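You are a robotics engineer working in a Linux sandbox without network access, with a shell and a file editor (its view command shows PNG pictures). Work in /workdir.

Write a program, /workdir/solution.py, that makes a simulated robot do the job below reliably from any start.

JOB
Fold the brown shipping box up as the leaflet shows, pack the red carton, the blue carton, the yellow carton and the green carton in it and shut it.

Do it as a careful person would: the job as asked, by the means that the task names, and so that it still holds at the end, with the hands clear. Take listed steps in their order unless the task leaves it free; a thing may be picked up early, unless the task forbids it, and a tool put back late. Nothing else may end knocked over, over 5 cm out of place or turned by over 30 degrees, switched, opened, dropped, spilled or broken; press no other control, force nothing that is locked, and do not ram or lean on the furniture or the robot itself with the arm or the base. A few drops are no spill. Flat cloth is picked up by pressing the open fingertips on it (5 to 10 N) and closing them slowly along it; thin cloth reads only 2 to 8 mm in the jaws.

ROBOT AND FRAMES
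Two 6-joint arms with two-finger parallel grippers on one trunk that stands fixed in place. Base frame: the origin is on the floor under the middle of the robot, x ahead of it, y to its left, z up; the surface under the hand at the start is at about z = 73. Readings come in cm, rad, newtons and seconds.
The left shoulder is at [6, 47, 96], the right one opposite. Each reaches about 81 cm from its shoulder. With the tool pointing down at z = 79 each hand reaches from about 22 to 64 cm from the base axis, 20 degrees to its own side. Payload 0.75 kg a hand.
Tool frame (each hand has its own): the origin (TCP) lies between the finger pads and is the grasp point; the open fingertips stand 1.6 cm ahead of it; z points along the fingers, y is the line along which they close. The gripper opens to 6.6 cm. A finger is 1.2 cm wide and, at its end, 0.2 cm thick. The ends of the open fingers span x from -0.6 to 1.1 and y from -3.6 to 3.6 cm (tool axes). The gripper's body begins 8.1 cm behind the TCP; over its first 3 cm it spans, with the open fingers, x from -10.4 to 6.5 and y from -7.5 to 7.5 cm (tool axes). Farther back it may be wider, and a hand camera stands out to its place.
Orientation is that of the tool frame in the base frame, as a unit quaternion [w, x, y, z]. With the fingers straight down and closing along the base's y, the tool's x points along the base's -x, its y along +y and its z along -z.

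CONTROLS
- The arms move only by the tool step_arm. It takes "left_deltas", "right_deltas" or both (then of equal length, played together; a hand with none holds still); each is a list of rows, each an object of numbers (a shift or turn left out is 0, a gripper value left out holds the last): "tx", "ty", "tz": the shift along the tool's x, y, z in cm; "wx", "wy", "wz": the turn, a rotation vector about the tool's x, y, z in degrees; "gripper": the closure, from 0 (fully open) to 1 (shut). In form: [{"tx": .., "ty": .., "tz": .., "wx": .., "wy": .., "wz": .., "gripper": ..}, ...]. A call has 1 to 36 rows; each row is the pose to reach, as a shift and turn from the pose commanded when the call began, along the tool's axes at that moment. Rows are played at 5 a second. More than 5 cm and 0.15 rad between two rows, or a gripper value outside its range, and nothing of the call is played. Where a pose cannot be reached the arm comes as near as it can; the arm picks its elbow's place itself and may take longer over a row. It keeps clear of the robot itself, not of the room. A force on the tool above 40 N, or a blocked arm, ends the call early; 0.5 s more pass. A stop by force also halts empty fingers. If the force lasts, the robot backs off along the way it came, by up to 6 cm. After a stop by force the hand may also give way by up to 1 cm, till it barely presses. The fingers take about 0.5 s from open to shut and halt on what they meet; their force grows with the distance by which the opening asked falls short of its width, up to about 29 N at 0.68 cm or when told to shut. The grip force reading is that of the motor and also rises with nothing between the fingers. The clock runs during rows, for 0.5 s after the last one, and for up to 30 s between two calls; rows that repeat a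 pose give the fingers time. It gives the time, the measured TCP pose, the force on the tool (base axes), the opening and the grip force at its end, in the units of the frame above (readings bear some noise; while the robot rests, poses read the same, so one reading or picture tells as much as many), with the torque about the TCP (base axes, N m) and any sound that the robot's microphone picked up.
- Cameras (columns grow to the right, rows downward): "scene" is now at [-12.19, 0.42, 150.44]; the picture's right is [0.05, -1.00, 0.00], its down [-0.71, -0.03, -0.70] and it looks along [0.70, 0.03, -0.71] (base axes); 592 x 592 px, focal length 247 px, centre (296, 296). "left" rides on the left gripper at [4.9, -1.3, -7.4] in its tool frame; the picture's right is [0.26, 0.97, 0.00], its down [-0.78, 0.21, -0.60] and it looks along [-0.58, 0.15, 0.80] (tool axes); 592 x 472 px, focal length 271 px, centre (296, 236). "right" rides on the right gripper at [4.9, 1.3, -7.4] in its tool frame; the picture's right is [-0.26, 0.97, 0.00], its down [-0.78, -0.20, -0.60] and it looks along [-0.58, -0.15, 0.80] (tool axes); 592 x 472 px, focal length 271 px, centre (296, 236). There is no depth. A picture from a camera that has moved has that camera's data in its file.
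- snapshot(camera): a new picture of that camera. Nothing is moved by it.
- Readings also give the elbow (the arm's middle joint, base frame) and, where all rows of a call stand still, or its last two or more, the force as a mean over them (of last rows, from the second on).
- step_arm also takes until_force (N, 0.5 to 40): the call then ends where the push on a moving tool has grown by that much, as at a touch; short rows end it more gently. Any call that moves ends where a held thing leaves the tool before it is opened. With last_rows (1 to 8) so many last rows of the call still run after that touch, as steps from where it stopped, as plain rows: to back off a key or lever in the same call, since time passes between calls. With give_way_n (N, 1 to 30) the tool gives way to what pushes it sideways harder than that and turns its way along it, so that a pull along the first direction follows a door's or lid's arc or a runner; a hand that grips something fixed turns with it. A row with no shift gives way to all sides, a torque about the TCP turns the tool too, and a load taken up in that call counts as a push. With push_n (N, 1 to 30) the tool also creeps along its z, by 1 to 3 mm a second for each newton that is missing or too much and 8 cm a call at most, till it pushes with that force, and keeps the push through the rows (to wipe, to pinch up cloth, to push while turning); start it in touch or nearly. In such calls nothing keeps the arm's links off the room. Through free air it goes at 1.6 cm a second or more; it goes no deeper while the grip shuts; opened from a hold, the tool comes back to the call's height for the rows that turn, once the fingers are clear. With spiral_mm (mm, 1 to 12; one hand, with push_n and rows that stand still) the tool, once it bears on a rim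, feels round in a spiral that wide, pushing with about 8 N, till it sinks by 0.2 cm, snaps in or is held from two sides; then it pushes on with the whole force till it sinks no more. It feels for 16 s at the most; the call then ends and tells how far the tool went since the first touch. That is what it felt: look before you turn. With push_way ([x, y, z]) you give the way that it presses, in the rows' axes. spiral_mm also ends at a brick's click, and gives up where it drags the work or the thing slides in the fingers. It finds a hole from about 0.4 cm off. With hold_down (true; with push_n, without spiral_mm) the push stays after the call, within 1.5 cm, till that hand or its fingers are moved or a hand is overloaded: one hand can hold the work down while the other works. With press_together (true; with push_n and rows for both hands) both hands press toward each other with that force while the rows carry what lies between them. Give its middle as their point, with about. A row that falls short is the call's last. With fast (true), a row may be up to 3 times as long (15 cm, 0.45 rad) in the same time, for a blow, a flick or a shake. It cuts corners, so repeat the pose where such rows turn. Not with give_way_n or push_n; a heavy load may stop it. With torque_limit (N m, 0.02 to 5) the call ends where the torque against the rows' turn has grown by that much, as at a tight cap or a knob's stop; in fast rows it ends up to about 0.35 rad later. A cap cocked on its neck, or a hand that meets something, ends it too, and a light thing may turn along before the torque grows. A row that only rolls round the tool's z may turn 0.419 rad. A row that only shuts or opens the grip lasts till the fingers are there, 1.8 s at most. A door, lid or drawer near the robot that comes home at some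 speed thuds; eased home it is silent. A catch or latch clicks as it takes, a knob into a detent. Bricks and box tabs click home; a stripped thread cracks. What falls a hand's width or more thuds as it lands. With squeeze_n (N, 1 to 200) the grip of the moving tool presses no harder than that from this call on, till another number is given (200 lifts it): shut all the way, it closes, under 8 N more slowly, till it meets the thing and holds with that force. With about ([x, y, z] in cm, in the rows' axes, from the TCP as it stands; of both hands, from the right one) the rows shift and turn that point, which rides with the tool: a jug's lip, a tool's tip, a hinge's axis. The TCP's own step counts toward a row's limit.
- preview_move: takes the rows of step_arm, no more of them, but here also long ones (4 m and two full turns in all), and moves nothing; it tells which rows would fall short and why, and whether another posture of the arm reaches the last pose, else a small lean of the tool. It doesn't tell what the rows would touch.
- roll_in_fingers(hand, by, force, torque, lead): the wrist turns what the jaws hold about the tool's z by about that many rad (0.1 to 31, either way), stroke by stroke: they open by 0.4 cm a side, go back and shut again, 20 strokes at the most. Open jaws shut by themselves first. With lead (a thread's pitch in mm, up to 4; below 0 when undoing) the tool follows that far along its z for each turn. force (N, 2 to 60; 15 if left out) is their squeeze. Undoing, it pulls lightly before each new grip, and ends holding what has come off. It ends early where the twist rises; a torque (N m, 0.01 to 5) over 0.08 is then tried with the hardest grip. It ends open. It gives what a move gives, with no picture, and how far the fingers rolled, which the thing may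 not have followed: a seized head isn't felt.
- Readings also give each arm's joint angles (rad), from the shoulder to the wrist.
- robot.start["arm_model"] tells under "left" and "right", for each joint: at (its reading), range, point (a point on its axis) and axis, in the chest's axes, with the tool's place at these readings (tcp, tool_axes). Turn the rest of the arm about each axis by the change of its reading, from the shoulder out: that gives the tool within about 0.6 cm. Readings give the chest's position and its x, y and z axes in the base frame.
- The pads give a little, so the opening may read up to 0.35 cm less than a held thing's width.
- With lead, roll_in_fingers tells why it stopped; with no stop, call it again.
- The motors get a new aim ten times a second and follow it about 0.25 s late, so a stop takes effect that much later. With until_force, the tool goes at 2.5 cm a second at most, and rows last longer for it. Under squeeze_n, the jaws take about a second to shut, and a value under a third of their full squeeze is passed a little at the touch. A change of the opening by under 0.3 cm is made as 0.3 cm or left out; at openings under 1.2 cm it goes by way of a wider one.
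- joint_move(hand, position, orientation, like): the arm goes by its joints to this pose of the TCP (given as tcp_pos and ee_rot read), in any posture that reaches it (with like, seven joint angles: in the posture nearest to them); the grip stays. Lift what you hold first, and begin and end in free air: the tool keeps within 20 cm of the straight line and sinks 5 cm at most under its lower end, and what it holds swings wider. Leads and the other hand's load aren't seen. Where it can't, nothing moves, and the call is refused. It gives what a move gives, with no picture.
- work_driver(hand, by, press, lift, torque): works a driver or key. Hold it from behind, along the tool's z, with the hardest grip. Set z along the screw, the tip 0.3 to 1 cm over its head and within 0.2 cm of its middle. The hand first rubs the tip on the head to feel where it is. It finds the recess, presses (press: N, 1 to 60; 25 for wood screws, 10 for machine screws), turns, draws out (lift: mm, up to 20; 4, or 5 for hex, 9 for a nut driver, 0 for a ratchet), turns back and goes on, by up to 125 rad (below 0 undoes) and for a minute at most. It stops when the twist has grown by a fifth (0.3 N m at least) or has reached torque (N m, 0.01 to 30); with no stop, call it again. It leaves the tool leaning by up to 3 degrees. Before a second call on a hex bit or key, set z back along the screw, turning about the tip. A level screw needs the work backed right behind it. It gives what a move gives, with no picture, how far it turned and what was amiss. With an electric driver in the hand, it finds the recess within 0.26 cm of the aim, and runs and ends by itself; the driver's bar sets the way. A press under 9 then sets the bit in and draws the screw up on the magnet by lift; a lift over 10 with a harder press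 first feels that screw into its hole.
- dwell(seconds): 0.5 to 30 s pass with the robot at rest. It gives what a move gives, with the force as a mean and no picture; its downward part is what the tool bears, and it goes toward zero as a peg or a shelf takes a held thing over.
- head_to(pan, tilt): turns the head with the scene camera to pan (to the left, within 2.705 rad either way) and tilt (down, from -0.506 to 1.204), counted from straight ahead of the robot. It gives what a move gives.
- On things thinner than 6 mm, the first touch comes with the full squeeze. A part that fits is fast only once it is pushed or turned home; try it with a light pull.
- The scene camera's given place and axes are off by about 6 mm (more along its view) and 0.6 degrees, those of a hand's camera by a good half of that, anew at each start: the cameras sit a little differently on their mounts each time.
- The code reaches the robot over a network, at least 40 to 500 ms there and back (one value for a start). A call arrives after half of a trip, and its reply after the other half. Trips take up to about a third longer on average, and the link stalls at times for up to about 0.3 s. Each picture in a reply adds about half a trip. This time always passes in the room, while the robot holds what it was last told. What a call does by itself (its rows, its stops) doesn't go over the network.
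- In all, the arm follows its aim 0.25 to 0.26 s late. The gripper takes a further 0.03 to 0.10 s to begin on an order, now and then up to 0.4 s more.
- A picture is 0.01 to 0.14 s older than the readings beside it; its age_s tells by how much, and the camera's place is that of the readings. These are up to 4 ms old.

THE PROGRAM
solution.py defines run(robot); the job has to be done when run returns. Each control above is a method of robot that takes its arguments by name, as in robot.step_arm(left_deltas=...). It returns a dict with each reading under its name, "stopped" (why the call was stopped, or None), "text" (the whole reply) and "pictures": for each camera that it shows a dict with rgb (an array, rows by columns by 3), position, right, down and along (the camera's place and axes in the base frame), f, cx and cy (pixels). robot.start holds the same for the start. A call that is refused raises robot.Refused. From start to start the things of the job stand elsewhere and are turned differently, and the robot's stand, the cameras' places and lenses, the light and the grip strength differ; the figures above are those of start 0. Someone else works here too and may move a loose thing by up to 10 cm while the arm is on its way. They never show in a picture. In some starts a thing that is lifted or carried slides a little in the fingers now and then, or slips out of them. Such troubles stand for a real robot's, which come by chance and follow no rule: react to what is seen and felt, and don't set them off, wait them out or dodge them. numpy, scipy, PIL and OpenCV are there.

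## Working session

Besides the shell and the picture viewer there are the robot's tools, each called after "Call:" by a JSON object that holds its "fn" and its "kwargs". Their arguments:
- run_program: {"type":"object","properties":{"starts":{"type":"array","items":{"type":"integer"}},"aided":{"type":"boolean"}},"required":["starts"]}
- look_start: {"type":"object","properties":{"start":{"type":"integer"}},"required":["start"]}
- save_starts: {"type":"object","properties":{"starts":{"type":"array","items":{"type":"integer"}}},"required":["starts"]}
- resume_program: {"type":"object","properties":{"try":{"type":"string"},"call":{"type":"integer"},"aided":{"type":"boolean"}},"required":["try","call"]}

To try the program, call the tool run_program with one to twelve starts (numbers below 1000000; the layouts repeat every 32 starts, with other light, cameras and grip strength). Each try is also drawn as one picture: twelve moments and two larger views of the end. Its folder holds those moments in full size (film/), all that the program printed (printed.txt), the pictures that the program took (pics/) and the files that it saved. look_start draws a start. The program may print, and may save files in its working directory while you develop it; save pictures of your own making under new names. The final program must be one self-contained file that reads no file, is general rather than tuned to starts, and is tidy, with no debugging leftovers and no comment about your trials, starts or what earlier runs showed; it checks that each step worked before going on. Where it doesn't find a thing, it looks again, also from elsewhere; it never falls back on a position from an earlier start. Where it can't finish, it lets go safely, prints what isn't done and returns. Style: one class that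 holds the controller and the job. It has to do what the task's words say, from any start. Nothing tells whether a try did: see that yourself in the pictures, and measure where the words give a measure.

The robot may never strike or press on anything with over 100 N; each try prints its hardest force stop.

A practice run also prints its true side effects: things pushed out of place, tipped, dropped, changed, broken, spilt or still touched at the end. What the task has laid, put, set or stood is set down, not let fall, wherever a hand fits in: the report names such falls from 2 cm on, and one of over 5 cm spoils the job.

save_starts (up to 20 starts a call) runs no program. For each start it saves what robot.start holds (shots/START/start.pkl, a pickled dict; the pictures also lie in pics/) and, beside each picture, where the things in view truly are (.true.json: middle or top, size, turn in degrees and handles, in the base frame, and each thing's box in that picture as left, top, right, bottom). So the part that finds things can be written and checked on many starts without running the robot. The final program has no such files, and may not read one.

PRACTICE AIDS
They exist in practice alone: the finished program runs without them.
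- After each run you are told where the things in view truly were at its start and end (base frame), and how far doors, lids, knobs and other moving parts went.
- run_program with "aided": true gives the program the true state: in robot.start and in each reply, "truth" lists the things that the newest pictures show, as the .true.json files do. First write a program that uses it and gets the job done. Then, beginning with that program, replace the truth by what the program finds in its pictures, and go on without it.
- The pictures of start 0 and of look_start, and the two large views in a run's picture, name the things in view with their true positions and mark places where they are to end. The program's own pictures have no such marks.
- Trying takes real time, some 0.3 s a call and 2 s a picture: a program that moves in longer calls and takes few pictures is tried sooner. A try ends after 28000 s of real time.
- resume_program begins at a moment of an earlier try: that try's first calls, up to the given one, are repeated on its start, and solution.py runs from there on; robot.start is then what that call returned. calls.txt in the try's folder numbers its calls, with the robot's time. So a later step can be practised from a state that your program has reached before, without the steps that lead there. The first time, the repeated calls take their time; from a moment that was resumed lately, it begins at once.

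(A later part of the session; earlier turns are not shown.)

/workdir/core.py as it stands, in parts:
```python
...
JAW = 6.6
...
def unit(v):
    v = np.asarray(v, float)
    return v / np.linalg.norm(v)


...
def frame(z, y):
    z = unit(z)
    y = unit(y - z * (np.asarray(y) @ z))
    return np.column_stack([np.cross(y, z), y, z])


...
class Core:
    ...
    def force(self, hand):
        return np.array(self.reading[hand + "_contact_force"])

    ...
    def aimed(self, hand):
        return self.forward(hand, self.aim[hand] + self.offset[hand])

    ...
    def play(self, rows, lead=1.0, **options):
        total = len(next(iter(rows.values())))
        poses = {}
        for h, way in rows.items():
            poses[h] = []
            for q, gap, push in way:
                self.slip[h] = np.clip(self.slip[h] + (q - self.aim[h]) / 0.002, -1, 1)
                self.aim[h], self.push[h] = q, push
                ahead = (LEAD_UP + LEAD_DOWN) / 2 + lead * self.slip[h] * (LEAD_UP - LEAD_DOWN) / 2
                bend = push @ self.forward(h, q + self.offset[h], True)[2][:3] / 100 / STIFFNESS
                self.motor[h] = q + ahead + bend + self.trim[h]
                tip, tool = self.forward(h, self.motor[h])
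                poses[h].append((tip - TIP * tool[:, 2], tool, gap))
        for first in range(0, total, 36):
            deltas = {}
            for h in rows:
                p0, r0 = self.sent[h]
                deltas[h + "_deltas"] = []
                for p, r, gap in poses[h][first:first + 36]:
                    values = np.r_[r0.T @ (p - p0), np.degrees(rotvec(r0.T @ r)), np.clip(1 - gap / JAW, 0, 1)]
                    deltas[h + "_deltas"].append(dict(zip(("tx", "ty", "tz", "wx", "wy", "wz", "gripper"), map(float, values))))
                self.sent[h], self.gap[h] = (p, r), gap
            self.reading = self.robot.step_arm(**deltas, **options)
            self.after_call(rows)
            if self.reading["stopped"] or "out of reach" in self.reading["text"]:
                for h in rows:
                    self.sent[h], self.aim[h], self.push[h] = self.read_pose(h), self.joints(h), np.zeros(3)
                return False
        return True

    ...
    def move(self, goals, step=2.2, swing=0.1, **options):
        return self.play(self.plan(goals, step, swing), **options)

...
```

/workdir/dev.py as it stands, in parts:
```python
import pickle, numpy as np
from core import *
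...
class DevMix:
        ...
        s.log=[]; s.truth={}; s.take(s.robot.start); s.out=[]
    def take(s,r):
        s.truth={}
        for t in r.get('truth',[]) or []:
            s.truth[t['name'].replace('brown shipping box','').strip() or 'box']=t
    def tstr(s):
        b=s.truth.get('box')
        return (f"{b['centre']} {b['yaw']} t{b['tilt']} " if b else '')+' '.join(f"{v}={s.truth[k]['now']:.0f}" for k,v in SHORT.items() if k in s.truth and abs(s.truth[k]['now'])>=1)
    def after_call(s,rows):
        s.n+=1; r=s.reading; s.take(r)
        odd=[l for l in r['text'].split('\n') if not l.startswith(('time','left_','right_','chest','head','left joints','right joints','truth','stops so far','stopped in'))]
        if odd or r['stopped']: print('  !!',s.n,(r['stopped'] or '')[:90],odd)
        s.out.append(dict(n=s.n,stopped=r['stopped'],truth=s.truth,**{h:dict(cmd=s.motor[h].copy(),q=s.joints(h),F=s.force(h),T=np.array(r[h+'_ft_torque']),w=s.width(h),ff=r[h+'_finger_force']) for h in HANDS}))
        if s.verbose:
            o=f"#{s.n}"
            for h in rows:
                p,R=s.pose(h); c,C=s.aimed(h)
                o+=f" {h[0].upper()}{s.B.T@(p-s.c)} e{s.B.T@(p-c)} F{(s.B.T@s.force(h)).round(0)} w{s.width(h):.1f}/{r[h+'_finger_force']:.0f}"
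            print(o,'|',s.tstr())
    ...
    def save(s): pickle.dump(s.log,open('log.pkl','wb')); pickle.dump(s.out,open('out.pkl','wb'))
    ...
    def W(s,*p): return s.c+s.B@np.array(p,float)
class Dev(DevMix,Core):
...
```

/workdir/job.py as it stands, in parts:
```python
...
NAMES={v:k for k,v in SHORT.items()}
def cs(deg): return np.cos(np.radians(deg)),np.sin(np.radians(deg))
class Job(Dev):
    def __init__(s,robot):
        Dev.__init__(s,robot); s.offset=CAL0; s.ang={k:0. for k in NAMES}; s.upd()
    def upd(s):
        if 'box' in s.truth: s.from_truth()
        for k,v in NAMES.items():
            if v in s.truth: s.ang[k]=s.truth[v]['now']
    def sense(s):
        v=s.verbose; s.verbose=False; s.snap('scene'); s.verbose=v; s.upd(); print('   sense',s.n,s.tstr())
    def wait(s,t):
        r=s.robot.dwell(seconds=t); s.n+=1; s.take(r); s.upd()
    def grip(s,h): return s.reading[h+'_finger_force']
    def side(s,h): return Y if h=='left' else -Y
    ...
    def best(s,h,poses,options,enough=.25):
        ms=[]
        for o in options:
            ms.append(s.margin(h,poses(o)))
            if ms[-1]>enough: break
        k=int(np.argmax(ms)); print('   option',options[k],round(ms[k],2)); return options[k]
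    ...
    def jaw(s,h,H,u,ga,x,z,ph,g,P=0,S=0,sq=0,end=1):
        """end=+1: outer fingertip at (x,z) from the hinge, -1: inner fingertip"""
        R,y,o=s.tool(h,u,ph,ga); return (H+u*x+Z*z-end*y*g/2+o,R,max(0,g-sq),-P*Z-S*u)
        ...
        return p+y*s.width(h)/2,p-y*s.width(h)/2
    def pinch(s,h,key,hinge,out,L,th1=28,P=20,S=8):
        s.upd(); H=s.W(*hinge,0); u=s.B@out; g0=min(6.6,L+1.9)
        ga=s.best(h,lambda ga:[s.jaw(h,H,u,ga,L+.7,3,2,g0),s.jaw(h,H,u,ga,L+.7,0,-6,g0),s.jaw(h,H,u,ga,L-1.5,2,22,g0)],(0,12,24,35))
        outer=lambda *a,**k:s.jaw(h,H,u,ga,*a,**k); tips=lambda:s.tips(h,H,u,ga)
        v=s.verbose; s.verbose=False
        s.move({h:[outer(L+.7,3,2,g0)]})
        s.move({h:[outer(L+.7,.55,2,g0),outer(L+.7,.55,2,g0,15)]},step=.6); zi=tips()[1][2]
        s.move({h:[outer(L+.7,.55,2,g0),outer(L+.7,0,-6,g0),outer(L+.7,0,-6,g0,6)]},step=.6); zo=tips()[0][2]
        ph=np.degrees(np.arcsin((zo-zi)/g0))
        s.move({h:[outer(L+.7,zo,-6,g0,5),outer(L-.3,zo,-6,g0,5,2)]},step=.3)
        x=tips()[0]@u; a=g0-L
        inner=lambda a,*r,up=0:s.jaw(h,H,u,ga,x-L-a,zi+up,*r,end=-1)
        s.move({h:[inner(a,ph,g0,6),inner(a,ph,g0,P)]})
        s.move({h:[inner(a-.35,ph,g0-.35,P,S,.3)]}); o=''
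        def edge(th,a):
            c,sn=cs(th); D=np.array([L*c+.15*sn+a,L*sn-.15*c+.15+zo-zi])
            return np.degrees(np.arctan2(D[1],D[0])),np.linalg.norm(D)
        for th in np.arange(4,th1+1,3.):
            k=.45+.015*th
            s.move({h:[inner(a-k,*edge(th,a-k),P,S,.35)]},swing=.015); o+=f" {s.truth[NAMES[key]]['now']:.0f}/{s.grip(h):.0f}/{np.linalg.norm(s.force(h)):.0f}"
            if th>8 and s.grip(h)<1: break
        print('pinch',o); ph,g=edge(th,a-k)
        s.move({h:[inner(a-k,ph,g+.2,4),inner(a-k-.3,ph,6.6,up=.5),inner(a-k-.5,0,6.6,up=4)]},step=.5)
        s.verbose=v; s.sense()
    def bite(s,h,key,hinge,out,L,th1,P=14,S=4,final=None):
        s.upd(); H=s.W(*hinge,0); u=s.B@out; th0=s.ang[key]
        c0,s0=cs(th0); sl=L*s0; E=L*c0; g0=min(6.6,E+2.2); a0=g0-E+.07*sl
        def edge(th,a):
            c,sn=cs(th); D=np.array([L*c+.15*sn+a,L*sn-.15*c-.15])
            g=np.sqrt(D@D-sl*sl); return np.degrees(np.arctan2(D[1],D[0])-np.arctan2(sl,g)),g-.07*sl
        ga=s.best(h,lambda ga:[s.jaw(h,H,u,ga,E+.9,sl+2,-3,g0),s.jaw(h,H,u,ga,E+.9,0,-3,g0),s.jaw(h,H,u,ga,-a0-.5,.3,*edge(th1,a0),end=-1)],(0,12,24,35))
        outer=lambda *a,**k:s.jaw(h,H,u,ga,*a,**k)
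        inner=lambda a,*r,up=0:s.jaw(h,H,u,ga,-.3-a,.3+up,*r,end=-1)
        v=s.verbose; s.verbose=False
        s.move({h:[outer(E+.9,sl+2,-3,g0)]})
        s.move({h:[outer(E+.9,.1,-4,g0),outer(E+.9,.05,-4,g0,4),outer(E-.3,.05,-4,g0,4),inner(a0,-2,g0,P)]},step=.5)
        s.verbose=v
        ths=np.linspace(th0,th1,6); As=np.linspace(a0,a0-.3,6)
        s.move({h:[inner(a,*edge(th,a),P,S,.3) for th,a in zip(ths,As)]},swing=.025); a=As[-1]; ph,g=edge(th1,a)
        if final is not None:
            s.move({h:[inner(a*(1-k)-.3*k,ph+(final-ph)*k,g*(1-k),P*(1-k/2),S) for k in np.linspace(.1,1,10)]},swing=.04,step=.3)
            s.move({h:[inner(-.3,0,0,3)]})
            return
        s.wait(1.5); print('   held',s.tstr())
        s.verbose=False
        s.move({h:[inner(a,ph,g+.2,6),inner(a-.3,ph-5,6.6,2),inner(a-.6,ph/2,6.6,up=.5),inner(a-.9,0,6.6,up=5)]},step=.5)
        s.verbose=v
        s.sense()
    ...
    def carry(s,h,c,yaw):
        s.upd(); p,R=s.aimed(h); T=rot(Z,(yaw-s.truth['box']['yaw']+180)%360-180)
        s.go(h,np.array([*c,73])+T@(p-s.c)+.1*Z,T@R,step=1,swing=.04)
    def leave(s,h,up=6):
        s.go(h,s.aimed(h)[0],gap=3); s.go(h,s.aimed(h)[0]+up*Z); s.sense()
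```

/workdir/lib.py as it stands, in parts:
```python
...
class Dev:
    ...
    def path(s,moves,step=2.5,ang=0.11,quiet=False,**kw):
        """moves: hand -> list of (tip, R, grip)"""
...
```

View /workdir/runs/028_start0/film.png

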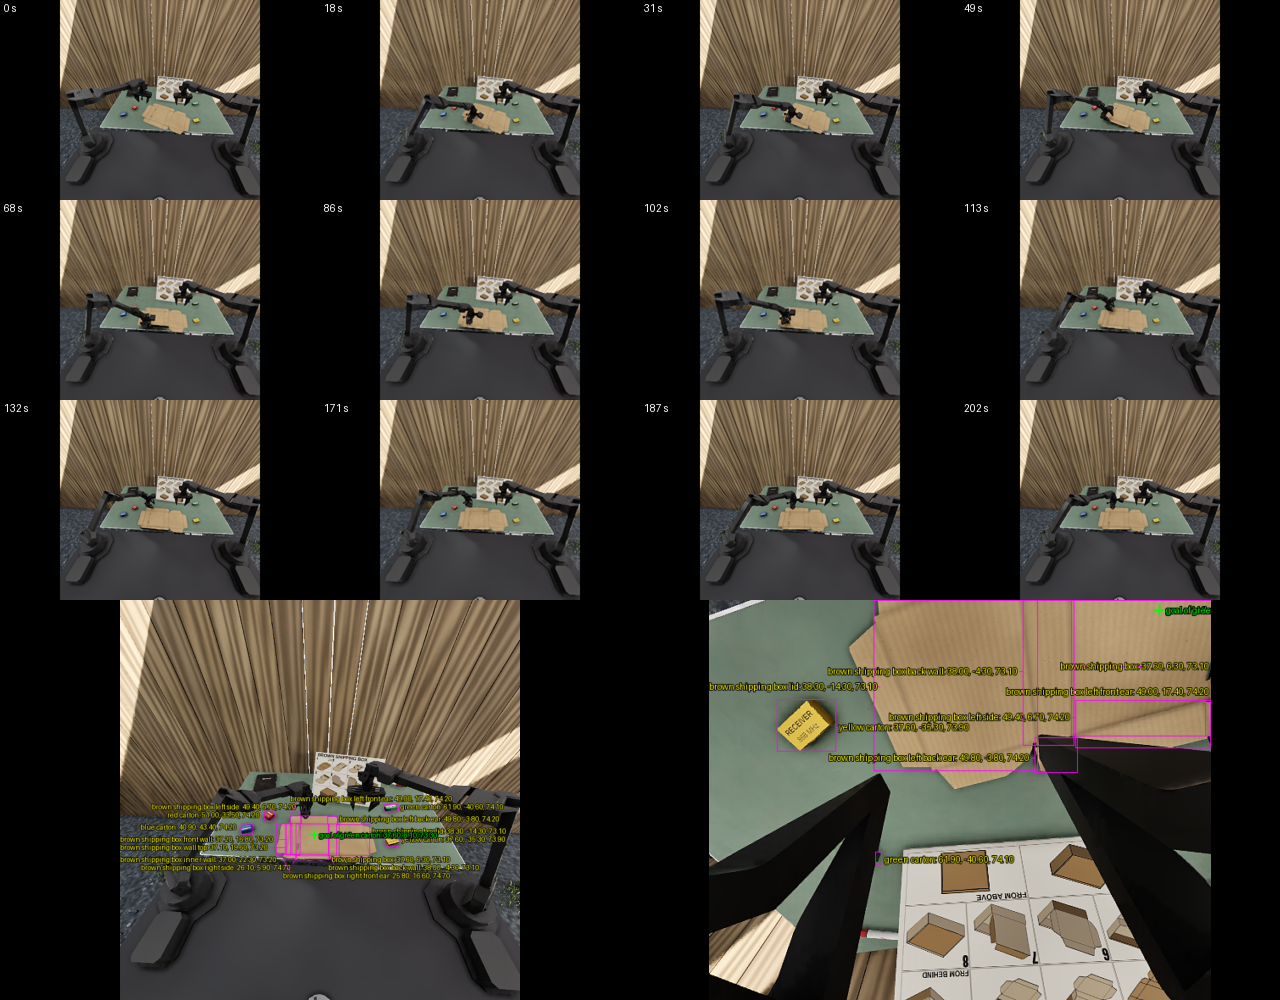

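```bash
cd /workdir
python3 - <<'EOF'
s=open('core.py').read()
s=s.replace("np.clip(1 - gap / JAW, 0, 1)]","np.clip(round(20 - 20 * gap / JAW) / 20, 0, 1)]")
open('core.py','w').write(s)
s=open('job.py').read()
s=s.replace("s.jaw(h,H,u,ga,-a0-.5,.3,*edge(th1,a0),end=-1)],","s.jaw(h,H,u,ga,-a0-.5,.3,*edge(th1,a0),end=-1),s.jaw(h,H,u,ga,-1,.3,final or 0,0,end=-1)],")
a=s.index("        if final is not None:"); b=s.index("        s.wait(1.5); print('   held'")
s=s[:a]+"""        if final is not None:
            s.move({h:[inner(a*(1-k*k),ph+(final-ph)*min(1,2*k),g*(1-k),P*(1-k/3),S*(1-k)) for k in np.linspace(.1,1,10)]},swing=.04,step=.3)
            s.wait(3); print('   held',s.tstr())
            if keep: s.move({h:[inner(0,0,0,3)]}); return
            s.verbose=False
            s.move({h:[inner(0,final,0,3),inner(0,final,3),inner(.8,final/2,4.5,up=.5),inner(1.5,0,4.5,up=1),inner(1.5,0,4.5,up=6)]}); s.verbose=v
            s.sense(); return
"""+s[b:]
s=s.replace("S=4,final=None):","S=4,final=None,keep=False):")
open('job.py','w').write(s)
EOF
cat > solution.py <<'EOF'
import sys; sys.path.insert(0,'/workdir')
from job import *
def run(robot):
    d=Job(robot)
    try:
        h='left'
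        a=(h,'sR',(9.65,-4.5),X)
        d.bite(*a,4.78,95,final=40)
        d.wait(20); print(d.tstr())
        d.bite(*a,4.78,110,final=48,keep=True)
        d.carry(h,(38.5,7),180); d.leave(h)
        a=(h,'sL',(-9.65,-4.5),-X)
        d.pinch(*a,4.78)
        d.bite(*a,4.78,55)
        d.bite(*a,4.78,92,final=48)
        d.wait(30); print(d.tstr())
    finally: d.save()
EOF
```

```text
(no output)
```

Call:
{"fn": "resume_program", "kwargs": {"try": "028_start0", "call": 32, "aided": true}}

```text
start 0: the program crashed; ended at 115 s after 8 calls; force stops 0; side effects: none; picture: runs/029_start0/film.png
truly, at the start (base frame, cm): brown shipping box middle [43.1, 3.1, 73.1], turned 161.0 degrees; red carton middle [51.0, 33.5, 74.2], turned -124.0 degrees; brown shipping box inside top [43.1, 3.0, 73.3], turned 161.0 degrees; blue carton middle [40.9, 43.4, 74.2], turned 110.0 degrees; yellow carton middle [37.6, -35.3, 73.9], turned 110.0 degrees; green carton middle [61.9, -40.6, 74.1], turned -74.0 degrees; brown shipping box lid middle [36.3, -16.4, 73.1], turned to 0.0 degrees (shut 90.0, open 0.0); brown shipping box back wall middle [39.6, -6.9, 73.1], turned to -0.0 degrees (shut 90.0, open 0.0); brown shipping box left lid wing middle [46.6, -20.3, 73.1], turned to 0.0 degrees (shut 90.0, open 0.0); brown shipping box right front ear middle [35.3, 17.2, 73.1], turned to -0.0 degrees (shut 90.0, open 0.0); brown shipping box lid flap middle [33.1, -25.4, 73.1], turned to 0.0 degrees (shut 90.0, open 0.0); brown shipping box left back ear middle [51.0, -10.8, 73.1], turned to 0.0 degrees (shut 90.0, open 0.0); brown shipping box right lid wing middle [25.8, -13.0, 73.1], turned to 0.0 degrees (shut 90.0, open 0.0); brown shipping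 box wall top middle [47.5, 15.7, 73.1], turned to -0.0 degrees (shut 90.0, open 0.0); brown shipping box front wall middle [46.6, 13.1, 73.1], turned to -0.0 degrees (shut 90.0, open 0.0); brown shipping box inner wall middle [48.4, 18.2, 73.1], turned to -0.0 degrees (shut 90.0, open 0.0)
truly, at the end (base frame, cm): brown shipping box middle [40.0, 6.4, 73.2], turned 176.0 degrees; red carton middle [51.0, 33.5, 74.2], turned -124.0 degrees; brown shipping box inside top [40.0, 6.2, 73.3], turned 176.0 degrees; blue carton middle [40.9, 43.4, 74.2], turned 110.0 degrees; yellow carton middle [37.6, -35.3, 73.9], turned 110.0 degrees; green carton middle [61.9, -40.6, 74.1], turned -74.0 degrees; brown shipping box right side middle [29.7, 7.0, 75.5], turned to 72.7 degrees (shut 90.0, open 0.0); brown shipping box right front ear middle [30.4, 17.7, 75.4], turned to 0.1 degrees (shut 90.0, open 0.0); brown shipping box front wall middle [40.7, 16.9, 73.2], turned to 0.1 degrees (shut 90.0, open 0.0); brown shipping box right back ear middle [29.0, -3.5, 75.4], turned to 0.0 degrees (shut 90.0, open 0.0); brown shipping box wall top middle [40.9, 19.6, 73.2], turned to -0.0 degrees (shut 90.0, open 0.0); brown shipping box inner wall middle [41.1, 22.3, 73.2], turned to -0.0 degrees (shut 90.0, open 0.0); brown shipping box back wall middle [39.4, -4.2, 73.2], turned to -0.0 degrees (shut 90.0, open 0.0); brown shipping box lid middle [38.7, -14.2, 73.1], turned to 0.0 degrees (shut 90.0, open 0.0); brown shipping box left side middle [52.1, 5.6, 73.2], turned to 0.2 degrees (shut 90.0, open 0.0); brown shipping box lid flap middle [38.1, -23.8, 73.1], turned to 0.0 degrees (shut 90.0, open 0.0)
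truly, parts that move: brown shipping box lid turns from 90 (shut) to 0 (open) degrees: 0 at the start, 0 to 0 on the way, 0 at the end; brown shipping box back wall turns from 90 (shut) to 0 (open) degrees: -0 at the start, -0 to -0 on the way, -0 at the end; brown shipping box left lid wing turns from 90 (shut) to 0 (open) degrees: 0 at the start, 0 to 0 on the way, -0 at the end; brown shipping box right front ear turns from 90 (shut) to 0 (open) degrees: -0 at the start, -0 to 0.1 on the way, 0.1 at the end; brown shipping box lid flap turns from 90 (shut) to 0 (open) degrees: 0 at the start, 0 to 0 on the way, 0 at the end; brown shipping box left back ear turns from 90 (shut) to 0 (open) degrees: 0 at the start, 0 to 0 on the way, 0 at the end; brown shipping box right lid wing turns from 90 (shut) to 0 (open) degrees: 0 at the start, 0 to 0 on the way, 0 at the end; brown shipping box wall top turns from 90 (shut) to 0 (open) degrees: -0 at the start, -0 to -0 on the way, -0 at the end
3  1.57] e[-0.63  0.37  0.65] F[-1.  1.  3.] w2.5/2 | [42.0, 5.8, 73.1] 173.0 t0 sR=67
#4 L[ 8.64 -4.48  0.58] e[-0.63  0.02  0.18] F[-8.  3.  5.] w0.2/26 | [40.0, 6.6, 73.1] 177.0 t0 sR=126
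   held [39.9, 6.6, 73.1] 177.0 t0 sR=126
   sense 7 [40.0, 6.4, 73.2] 176.0 t0 sR=73
[40.0, 6.4, 73.2] 176.0 t0 sR=73
/workdir/job.py:69: RuntimeWarning: invalid value encountered in sqrt
  g=np.sqrt(D@D-sl*sl); return np.degrees(np.arctan2(D[1],D[0])-np.arctan2(sl,g)),g-.07*sl
  r = _umath_linalg.det(a, signature=signature)
Traceback (most recent call last):
  File "solution.py", line 10, in run
    d.bite(*a,4.78,110,final=48,keep=True)
    ~~~~~~^^^^^^^^^^^^^^^^^^^^^^^^^^^^^^^^
  File "/workdir/job.py", line 70, in bite
    ga=s.best(h,lambda ga:[s.jaw(h,H,u,ga,E+.9,sl+2,-3,g0),s.jaw(h,H,u,ga,E+.9,0,-3,g0),s.jaw(h,H,u,ga,-a0-.5,.3,*edge(th1,a0),end=-1),s.jaw(h,H,u,ga,-1,.3,final or 0,0,end=-1)],(0,12,24,35))
  File "/workdir/job.py", line 25, in best
    ms.append(s.margin(h,poses(o)))
              ~~~~~~~~^^^^^^^^^^^^
  File "/workdir/job.py", line 20, in margin
    q,e=s.inverse(h,p[0],p[1],q); m=min(m,(q-lo).min(),(hi-q).min(),9 if e<.05 else -e)
        ~~~~~~~~~^^^^^^^^^^^^^^^
  File "/workdir/core.py", line 91, in inverse
    error = np.r_[tip - p, rotvec(tool @ r.T)] * weight
                           ~~~~~~^^^^^^^^^^^^
  File "/workdir/core.py", line 34, in rotvec
    return Rotation.from_matrix(matrix).as_rotvec()
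           ~~~~~~~~~~~~~~~~~~~~^^^^^^^^
  File "scipy/spatial/transform/_rotation.pyx", line 1159, in scipy.spatial.transform._rotation.Rotation.from_matrix
numpy.linalg.LinAlgError: SVD did not converge
```

```bash
cd /workdir && tail -3 runs/029_start0/calls.txt
python3 - <<'EOF'
s=open('job.py').read()
s+='''    def press_over(s,h,key,hinge,out,L,top,a=4.2,ph=40,P=20,S=6):
        s.upd(); H=s.W(*hinge,0); u=s.B@out; th0=s.ang[key]
        c,sn=cs(ph)
        def gap(th):
            ct,st=cs(th); n=np.array([st,-ct])
            return (.15+a*st+.15*ct)/(n@[c,sn])
        ga=s.best(h,lambda ga:[s.jaw(h,H,u,ga,-a,5.5,0,6.6,end=-1),s.jaw(h,H,u,ga,-a,.3,0,6.6,end=-1),s.jaw(h,H,u,ga,-a-.5,.3,ph,3,end=-1)],(0,12,24,35))
        inner=lambda a,*r,up=0:s.jaw(h,H,u,ga,-a,.3+up,*r,end=-1)
        s.move({h:[inner(a,0,6.6,up=5.5)]})
        s.move({h:[inner(a,0,6.6,up=.3),inner(a,0,6.6,P/2),inner(a,ph*.7,6.6,P),inner(a,ph,5.8,P,S/2)]})
        for th in np.linspace(110,top,4): s.move({h:[inner(a,ph,gap(th),P,S,.35)]})
        s.wait(3); print('   held',s.tstr())
        s.move({h:[inner(a,ph,3,P/2),inner(a,ph*.8,5,6),inner(a,ph/2,6.6,0,up=.3),inner(a,0,6.6,up=1),inner(a,0,6.6,up=6)]}); s.sense()
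    def hold(s,h,at,P=20,lean=38):
        s.upd(); d=s.B@Y*np.sign((s.B@Y)@s.side(h)); c,sn=cs(lean)
        R=frame(-Z*c-d*sn,np.cross(d,Z)); p=s.W(*at,.3+.6*sn)
        s.move({h:[(p+7*Z,R,5)]}); s.move({h:[(p+.3*Z,R,5),(p,R,5),(p,R,5,-P*Z)]},step=1)
    def unhold(s,h):
        p,R=s.aimed(h); s.move({h:[(p,R),(p+8*Z,R)]})
    def park(s,h): s.go(h,np.array([33,0,92.])+30*s.side(h),frame(-Z-.3*s.side(h),X if h=='left' else -X),6.6)
    def ear(s,h,key,sx,sy,top=152):
        s.upd(); w=s.ang['sR' if sx>0 else 'sL']; c,sn=cs(w)
        up=s.B@(X*sx*c+Z*sn); n=s.B@(-X*sx*sn+Z*c); t=s.B@Y*sy
        O=s.W(9.65*sx,7.8*sy,.15)
        def at(R,e,back=0):
            ce,se=cs(e); r=t*ce+n*se; m=n*ce-t*se
            corners=[R@[i*(.6+.3*d),j*(.2+.36*d),-d] for d in (0,2.4) for i in (-1,1) for j in (-1,1)]
            return (O+up*2.2+r*3.5-m*(max(k@m for k in corners)+.15+back),R,0)
        sh=np.array([6,47*s.side(h)[1],0])-O; sh[2]=0; sh=unit(sh)
        tool=lambda lean:frame(-Z*cs(lean)[0]-sh*cs(lean)[1],X if h=='left' else -X)
        R=tool(s.best(h,lambda l:[at(tool(l),e,1) for e in (0,45,90,top)],(0,10,20,30),.2))
        p=at(R,0,1)[0]
        s.move({h:[(p+5*Z,R,0)]}); s.move({h:[(p,R,0)]+[at(R,e) for e in np.linspace(0,top,12)]},step=.8)
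        s.wait(3); print('   held',s.tstr())
        way=[at(R,e) for e in np.linspace(top,80,5)]
        s.move({h:way+[(way[-1][0]+5*Z,R,0)]}); s.sense()
'''
open('job.py','w').write(s)
EOF
cat > solution.py <<'EOF'
import sys; sys.path.insert(0,'/workdir')
from job import *
def run(robot):
    d=Job(robot)
    try:
        h='left'
        a=(h,'sR',(9.65,-4.5),X)
        d.press_over(*a,4.78,148)
        d.upd(); H=d.W(9.65,-4.5,0); u=d.B@X
        d.verbose=False
        d.move({h:[d.jaw(h,H,u,12,0,7,0,5,end=0)]}); d.move({h:[d.jaw(h,H,u,12,0,2,0,5,end=0),d.jaw(h,H,u,12,0,2,0,0,end=0)]})
        d.carry(h,(38.5,5),180); d.leave(h)
        a=(h,'sL',(-9.65,-5.5),-X)
        d.pinch(*a,4.78)
        d.bite(*a,4.78,55)
        d.bite(*a,4.78,92,final=40)
        d.verbose=True
        d.press_over(*a,4.78,148)
    finally: d.save()
EOF
```

```text
38 94.0 s step_arm
39 94.2 s snapshot
40 115.2 s dwell
```

Call:
{"fn": "resume_program", "kwargs": {"try": "029_start0", "call": 39, "aided": true}}

```text
start 0: the program ran to its end; ended at 211 s after 49 calls; force stops 0; side effects: none; picture: runs/030_start0/film.png
truly, at the start (base frame, cm): brown shipping box middle [43.1, 3.1, 73.1], turned 161.0 degrees; red carton middle [51.0, 33.5, 74.2], turned -124.0 degrees; brown shipping box inside top [43.1, 3.0, 73.3], turned 161.0 degrees; blue carton middle [40.9, 43.4, 74.2], turned 110.0 degrees; yellow carton middle [37.6, -35.3, 73.9], turned 110.0 degrees; green carton middle [61.9, -40.6, 74.1], turned -74.0 degrees; brown shipping box lid middle [36.3, -16.4, 73.1], turned to 0.0 degrees (shut 90.0, open 0.0); brown shipping box back wall middle [39.6, -6.9, 73.1], turned to -0.0 degrees (shut 90.0, open 0.0); brown shipping box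 left lid wing middle [46.6, -20.3, 73.1], turned to 0.0 degrees (shut 90.0, open 0.0); brown shipping box right front ear middle [35.3, 17.2, 73.1], turned to -0.0 degrees (shut 90.0, open 0.0); brown shipping box lid flap middle [33.1, -25.4, 73.1], turned to 0.0 degrees (shut 90.0, open 0.0); brown shipping box left back ear middle [51.0, -10.8, 73.1], turned to 0.0 degrees (shut 90.0, open 0.0); brown shipping box right lid wing middle [25.8, -13.0, 73.1], turned to 0.0 degrees (shut 90.0, open 0.0); brown shipping box wall top middle [47.5, 15.7, 73.1], turned to -0.0 degrees (shut 90.0, open 0.0); brown shipping box front wall middle [46.6, 13.1, 73.1], turned to -0.0 degrees (shut 90.0, open 0.0); brown shipping box inner wall middle [48.4, 18.2, 73.1], turned to -0.0 degrees (shut 90.0, open 0.0)
truly, at the end (base frame, cm): brown shipping box middle [36.1, 4.5, 73.1], turned -177.0 degrees; red carton middle [51.0, 33.5, 74.2], turned -124.0 degrees; brown shipping box inside top [36.1, 4.3, 73.3], turned -177.0 degrees; blue carton middle [40.9, 43.4, 74.2], turned 110.0 degrees; yellow carton middle [37.6, -35.3, 73.9], turned 110.0 degrees; green carton middle [61.9, -40.6, 74.1], turned -74.0 degrees; brown shipping box left side middle [48.2, 5.2, 73.2], turned to 0.3 degrees (shut 90.0, open 0.0); brown shipping box left front ear middle [47.5, 15.9, 73.2], turned to 0.3 degrees (shut 90.0, open 0.0); brown shipping box front wall middle [35.5, 15.0, 73.2], turned to 0.1 degrees (shut 90.0, open 0.0); brown shipping box wall top middle [35.4, 17.8, 73.2], turned to 0.1 degrees (shut 90.0, open 0.0); brown shipping box inner wall middle [35.2, 20.4, 73.2], turned to 0.0 degrees (shut 90.0, open 0.0); brown shipping box left back ear middle [48.8, -5.3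, 73.2], turned to 0.3 degrees (shut 90.0, open 0.0); brown shipping box back wall middle [36.7, -6.1, 73.2], turned to 0.1 degrees (shut 90.0, open 0.0); brown shipping box right side middle [25.8, 3.9, 75.5], turned to 72.2 degrees (shut 90.0, open 0.0); brown shipping box right front ear middle [25.1, 14.6, 75.4], turned to 0.1 degrees (shut 90.0, open 0.0); brown shipping box lid middle [37.3, -16.1, 73.2], turned to -0.1 degrees (shut 90.0, open 0.0)
truly, parts that move: brown shipping box lid turns from 90 (shut) to 0 (open) degrees: 0 at the start, -0.1 to 0.2 on the way, -0.1 at the end; brown shipping box back wall turns from 90 (shut) to 0 (open) degrees: -0 at the start, -0.4 to 0.1 on the way, 0.1 at the end; brown shipping box left lid wing turns from 90 (shut) to 0 (open) degrees: 0 at the start, 0 to 0.2 on the way, 0.2 at the end; brown shipping box right front ear turns from 90 (shut) to 0 (open) degrees: -0 at the start, -0 to 0.1 on the way, 0.1 at the end; brown shipping box lid flap turns from 90 (shut) to 0 (open) degrees: 0 at the start, 0 to 0 on the way, 0 at the end; brown shipping box left back ear turns from 90 (shut) to 0 (open) degrees: 0 at the start, 0 to 0.3 on the way, 0.3 at the end; brown shipping box right lid wing turns from 90 (shut) to 0 (open) degrees: 0 at the start, 0 to 0.2 on the way, 0.2 at the end; brown shipping box wall top turns from 90 (shut) to 0 (open) degrees: -0 at the start, -0 to 0.1 on the way, 0.1 at the end
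   option 24 0.31
#1 L[ 8.63 -4.04  6.94] e[-0.12  0.46  0.89] F[-2.  2.  1.] w6.6/0 | [40.0, 6.4, 73.2] 176.0 t0 sR=73
#2 L[ 7.15 -4.3   2.44] e[-0.37  0.2   0.09] F[10. -5. 12.] w5.8/0 | [40.5, 6.1, 73.1] 176.0 t0 sR=98
#3 L[ 6.15 -4.35  1.89] e[-0.8   0.15  0.02] F[ 9. -3. 11.] w3.9/0 | [41.3, 5.9, 73.1] 176.0 t0 sR=113
#4 L[ 5.81 -4.35  1.67] e[-0.87  0.16  0.02] F[ 5. -2.  9.] w3.2/0 | [42.0, 5.7, 73.1] 175.0 t0 sR=114
#5 L[ 5.62 -4.44  1.44] e[-0.83  0.07 -0.01] F[ 5. -3. 11.] w2.6/0 | [42.6, 5.6, 73.1] 174.0 t0 sR=115
#6 L[ 5.47 -4.45  1.26] e[-0.73  0.05  0.01] F[ 9. -4. 11.] w1.9/0 | [43.3, 5.4, 73.1] 173.0 t0 sR=115
   held [43.3, 5.4, 73.1] 173.0 t0 sR=115
#8 L[12.07 -4.01  7.99] e[-0.3   0.61  1.45] F[ 1. -0. -3.] w6.6/0 | [43.7, 5.1, 73.1] 173.0 t0 sR=73
   sense 9 [43.7, 5.1, 73.1] 173.0 t0 sR=73
   sense 15 [38.3, 5.2, 73.2] -179.0 t0 sR=73
   option 24 0.29
pinch  0/0/12 0/0/11 0/0/11
   sense 26 [37.7, 5.1, 73.2] -179.0 t0 sR=72
   option 12 0.27
   held [37.2, 5.0, 73.1] -178.0 t0 sR=72
   sense 32 [37.1, 5.0, 73.1] -178.0 t0 sR=72
   option 12 0.29
   held [36.7, 4.7, 73.1] -177.0 t0 sR=72
   sense 40 [36.5, 4.6, 73.1] -177.0 t0 sR=72
   option 0 0.33
#41 L[-9.06 -4.85  7.34] e[-0.31  0.65  1.54] F[ 6. -5.  1.] w6.6/0 | [36.5, 4.6, 73.1] -177.0 t0 sR=72
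#42 L[-7.44 -5.61  2.08] e[ 0.23 -0.11 -0.08] F[-3.  1. 12.] w5.8/0 | [36.5, 4.8, 73.1] -177.0 t0 sR=72
#43 L[-6.83 -5.64  1.55] e[ 0.27 -0.14 -0.14] F[-6.  0. 11.] w3.8/0 | [36.4, 4.7, 73.1] -177.0 t0 sR=72
#44 L[-6.57 -5.71  1.25] e[ 0.27 -0.2  -0.22] F[-5.  0. 10.] w3.1/0 | [36.4, 4.7, 73.1] -177.0 t0 sR=72
#45 L[-6.33 -5.64  1.1 ] e[ 0.27 -0.14 -0.17] F[-4.  0. 12.] w2.4/0 | [36.4, 4.7, 73.1] -177.0 t0 sR=72
#46 L[-6.1  -5.63  0.91] e[ 0.26 -0.13 -0.15] F[-5. -2. 11.] w1.8/0 | [36.4, 4.7, 73.1] -177.0 t0 sR=72
   held [36.4, 4.7, 73.1] -177.0 t0 sR=72
#48 L[-9.16 -4.84  7.45] e[-0.32  0.55  1.15] F[ 0. -1. -2.] w6.6/0 | [36.1, 4.5, 73.1] -177.0 t0 sR=72
   sense 49 [36.1, 4.5, 73.1] -177.0 t0 sR=72
```

```bash
cd /workdir
python3 - <<'EOF'
s=open('dev.py').read()
s=s.replace("s.out.append(dict(n=s.n,","s.out.append(dict(time=r['time'],state=copy.deepcopy({k:getattr(s,k) for k in STATE}),n=s.n,")
s=s.replace("import pickle,","STATE=('sent','aim','slip','gap','motor','push')\nimport copy, pickle,")
s=s.replace("    def take(s,r):","""    def restore(s,run):
        if not run or s.robot.start['time']<.1: return
        old=[o for o in pickle.load(open(f'/workdir/runs/{run}/out.pkl','rb')) if o['time']<=s.robot.start['time']+.01]
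        for k,v in old[-1]['state'].items(): setattr(s,k,v)
        s.out=old
        s.n=max(int(l.split()[0]) for l in open(f'/workdir/runs/{run}/calls.txt') if l[0].isdigit() and float(l.split()[1])<=s.robot.start['time']+.06)
    def take(s,r):""")
open('dev.py','w').write(s)
s=open('job.py').read()
s=s.replace("def __init__(s,robot):\n        Dev.__init__(s,robot);","def __init__(s,robot,run=None):\n        Dev.__init__(s,robot); s.restore(run);")
open('job.py','w').write(s)
EOF
cat > solution.py <<'EOF'
import sys; sys.path.insert(0,'/workdir')
from job import *
def run(robot):
    d=Job(robot); d.verbose=False
    try:
        h='left'; d.park('right')
        for key,sx in (('sR',1),('sL',-1)):
            a=(h,key,(9.65*sx,-5),X*sx)
            d.pinch(*a,4.78)
            d.bite(*a,4.78,55)
            if sx>0:
                d.bite(*a,4.78,85,final=33,keep=True)
                d.carry(h,(38.5,5),180); d.leave(h)
            else: d.bite(*a,4.78,92,final=40)
            d.verbose=True
            d.press_over(*a,4.78,148)
            d.verbose=False
            if sx>0:
                H=d.W(9.65,-4.5,0); u=d.B@X
                d.move({h:[d.jaw(h,H,u,12,.5,7,0,6,end=0)]}); d.move({h:[d.jaw(h,H,u,12,.5,2,0,6,end=0),d.jaw(h,H,u,12,0,2,0,0,end=0)]})
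                d.carry(h,(38.5,5),180); d.leave(h)
    finally: d.save()
EOF
```

```text
(no output)
```

Call:
{"fn": "run_program", "kwargs": {"starts": [0], "aided": true}}

```text
start 0: the program crashed; ended at 56 s after 24 calls; force stops 0; side effects: spares parcel is still touched; picture: runs/031_start0/film.png
truly, at the start (base frame, cm): brown shipping box middle [43.1, 3.1, 73.1], turned 161.0 degrees; red carton middle [51.0, 33.5, 74.2], turned -124.0 degrees; brown shipping box inside top [43.1, 3.0, 73.3], turned 161.0 degrees; blue carton middle [40.9, 43.4, 74.2], turned 110.0 degrees; yellow carton middle [37.6, -35.3, 73.9], turned 110.0 degrees; green carton middle [61.9, -40.6, 74.1], turned -74.0 degrees; brown shipping box lid middle [36.3, -16.4, 73.1], turned to 0.0 degrees (shut 90.0, open 0.0); brown shipping box back wall middle [39.6, -6.9, 73.1], turned to -0.0 degrees (shut 90.0, open 0.0); brown shipping box left lid wing middle [46.6, -20.3, 73.1], turned to 0.0 degrees (shut 90.0, open 0.0); brown shipping box right front ear middle [35.3, 17.2, 73.1], turned to -0.0 degrees (shut 90.0, open 0.0); brown shipping box lid flap middle [33.1, -25.4, 73.1], turned to 0.0 degrees (shut 90.0, open 0.0); brown shipping box left back ear middle [51.0, -10.8, 73.1], turned to 0.0 degrees (shut 90.0, open 0.0); brown shipping box right lid wing middle [25.8, -13.0, 73.1], turned to 0.0 degrees (shut 90.0, open 0.0); brown shipping box wall top middle [47.5, 15.7, 73.1], turned to -0.0 degrees (shut 90.0, open 0.0); brown shipping box front wall middle [46.6, 13.1, 73.1], turned to -0.0 degrees (shut 90.0, open 0.0); brown shipping box inner wall middle [48.4, 18.2, 73.1], turned to -0.0 degrees (shut 90.0, open 0.0)
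truly, at the end (base frame, cm): brown shipping box middle [45.2, 2.0, 73.1], turned 159.0 degrees; red carton middle [51.0, 33.5, 74.2], turned -124.0 degrees; brown shipping box inside top [45.1, 1.9, 73.3], turned 159.0 degrees; blue carton middle [40.9, 43.4, 74.2], turned 110.0 degrees; yellow carton middle [37.6, -35.3, 73.9], turned 110.0 degrees; green carton middle [61.9, -40.6, 74.1], turned -74.0 degrees; brown shipping box right front ear middle [37.7, 16.3, 73.3], turned to 0.0 degrees (shut 90.0, open 0.0); brown shipping box right side middle [33.9, 6.3, 73.3], turned to 3.3 degrees (shut 90.0, open 0.0); brown shipping box front wall middle [48.9, 11.9, 73.2], turned to 0.1 degrees (shut 90.0, open 0.0); brown shipping box wall top middle [49.9, 14.5, 73.2], turned to -0.0 degrees (shut 90.0, open 0.0); brown shipping box inner wall middle [50.9, 17.0, 73.2], turned to -0.0 degrees (shut 90.0, open 0.0); brown shipping box right back ear middle [30.2, -3.5, 73.3], turned to 0.0 degrees (shut 90.0, open 0.0); brown shipping box back wall middle [41.4, -7.9, 73.1], turned to 0.0 degrees (shut 90.0, open 0.0); brown shipping box lid flap middle [34.5, -26.2, 73.2], turned to -0.0 degrees (shut 90.0, open 0.0); brown shipping box left front ear middle [60.3, 7.8, 73.2], turned to 0.0 degrees (shut 90.0, open 0.0); brown shipping box left side middle [56.5, -2.2, 73.2], turned to 0.1 degrees (shut 90.0, open 0.0)
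truly, parts that move: brown shipping box lid turns from 90 (shut) to 0 (open) degrees: 0 at the start, 0 to 0 on the way, 0 at the end; brown shipping box back wall turns from 90 (shut) to 0 (open) degrees: -0 at the start, -0 to -0 on the way, 0 at the end; brown shipping box left lid wing turns from 90 (shut) to 0 (open) degrees: 0 at the start, 0 to 0 on the way, 0 at the end; brown shipping box right front ear turns from 90 (shut) to 0 (open) degrees: -0 at the start, -0 to -0 on the way, 0 at the end; brown shipping box lid flap turns from 90 (shut) to 0 (open) degrees: 0 at the start, 0 to 0 on the way, -0 at the end; brown shipping box left back ear turns from 90 (shut) to 0 (open) degrees: 0 at the start, 0 to 0 on the way, 0 at the end; brown shipping box right lid wing turns from 90 (shut) to 0 (open) degrees: 0 at the start, 0 to 0.1 on the way, 0.1 at the end; brown shipping box wall top turns from 90 (shut) to 0 (open) degrees: -0 at the start, -0 to -0 on the way, -0 at the end
   option 0 0.3
pinch  3/14/17 6/14/19 9/14/18 11/13/18 14/12/18 17/12/19 2/0/20
   sense 16 [44.5, 2.5, 73.1] 160.0 t0 sR=2
   option 35 0.2
   held [45.3, 2.1, 73.1] 159.0 t0 sR=3
   sense 22 [45.1, 2.2, 73.2] 160.0 t0 sR=3
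   option 35 -12.4
Traceback (most recent call last):
  File "solution.py", line 12, in run
    d.bite(*a,4.78,85,final=33,keep=True)
    ~~~~~~^^^^^^^^^^^^^^^^^^^^^^^^^^^^^^^
  File "/workdir/job.py", line 78, in bite
    s.move({h:[inner(a,*edge(th,a),P,S,.3) for th,a in zip(ths,As)]},swing=.025); a=As[-1]; ph,g=edge(th1,a)
    ~~~~~~^^^^^^^^^^^^^^^^^^^^^^^^^^^^^^^^^^^^^^^^^^^^^^^^^^^^^^^^^^^^^^^^^^^^^^
  File "/workdir/core.py", line 177, in move
    return self.play(self.plan(goals, step, swing), **options)
                     ~~~~~~~~~^^^^^^^^^^^^^^^^^^^^
  File "/workdir/core.py", line 138, in plan
    raise Failure(f"the {h} hand cannot reach {np.round(p0 + u * (p1 - p0), 1)} {q[h]}")
core.Failure: the left hand cannot reach [38.  10.1 75.6] [ 0.55  1.19  0.83  0.77  1.75 -1.22]
```

```bash
cd /workdir && python3 - <<'EOF'
s=open('job.py').read()
s=s.replace("th1=28,P=20,S=8):\n        s.upd(); H=s.W(*hinge,0); u=s.B@out; g0=min(6.6,L+1.9)","th1=28,P=17,S=5):\n        s.upd(); H=s.W(*hinge,0); u=s.B@out; g0=6.6; th0=s.ang[key]; sl=L*cs(th0)[1]")
s=s.replace("s.jaw(h,H,u,ga,L-1.5,2,22,g0)],(0,12,24,35))","s.jaw(h,H,u,ga,L-1.5,2,20,g0)],(22,35))")
s=s.replace("ph=np.degrees(np.arcsin((zo-zi)/g0))\n","ph=np.degrees(np.arcsin((zo-zi)/g0))-.3\n")
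s=s.replace("L*sn-.15*c+.15+zo-zi])","L*sn-sl-.15*c+.15+zo-zi])")
s=s.replace("for th in np.arange(4,th1+1,3.):","for th in np.arange(th0+4,th1+1,2.):")
s=s.replace("""o+=f" {s.truth[NAMES[key]]['now']:.0f}/{s.grip(h):.0f}/{np.linalg.norm(s.force(h)):.0f}"
""","""o+=f" {s.truth[NAMES[key]]['now']-th:.1f}/{s.grip(h):.0f}"
            if 16.9<th<19 and s.grip(h)>1: s.wait(3)
""")
s=s.replace("print('pinch',o)","print('pinch',round(th),o)")
s+='''    def lift(s,*a):
        for i in range(4):
            s.pinch(*a)
            if s.ang[a[1]]>5.5: return
'''
open('job.py','w').write(s)
EOF
cat > solution.py <<'EOF'
import sys; sys.path.insert(0,'/workdir')
from job import *
def run(robot):
    d=Job(robot); d.verbose=False
    try:
        h='left'; d.park('right')
        for key,sx in (('sR',1),('sL',-1)):
            a=(h,key,(9.65*sx,-5),X*sx)
            d.lift(*a,4.78)
            d.bite(*a,4.78,52)
            if sx>0:
                d.bite(*a,4.78,80,final=30,keep=True)
                d.carry(h,(38.5,5),180); d.leave(h)
            else: d.bite(*a,4.78,92,final=40)
            d.verbose=True
            d.press_over(*a,4.78,148)
            d.verbose=False
            if sx>0:
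                H=d.W(9.65,-4.5,0); u=d.B@X
                d.move({h:[d.jaw(h,H,u,12,.5,7,0,6,end=0)]}); d.move({h:[d.jaw(h,H,u,12,.5,2,0,6,end=0),d.jaw(h,H,u,12,0,2,0,0,end=0)]})
                d.carry(h,(38.5,5),180); d.leave(h)
    finally: d.save()
EOF
```

```text
(no output)
```

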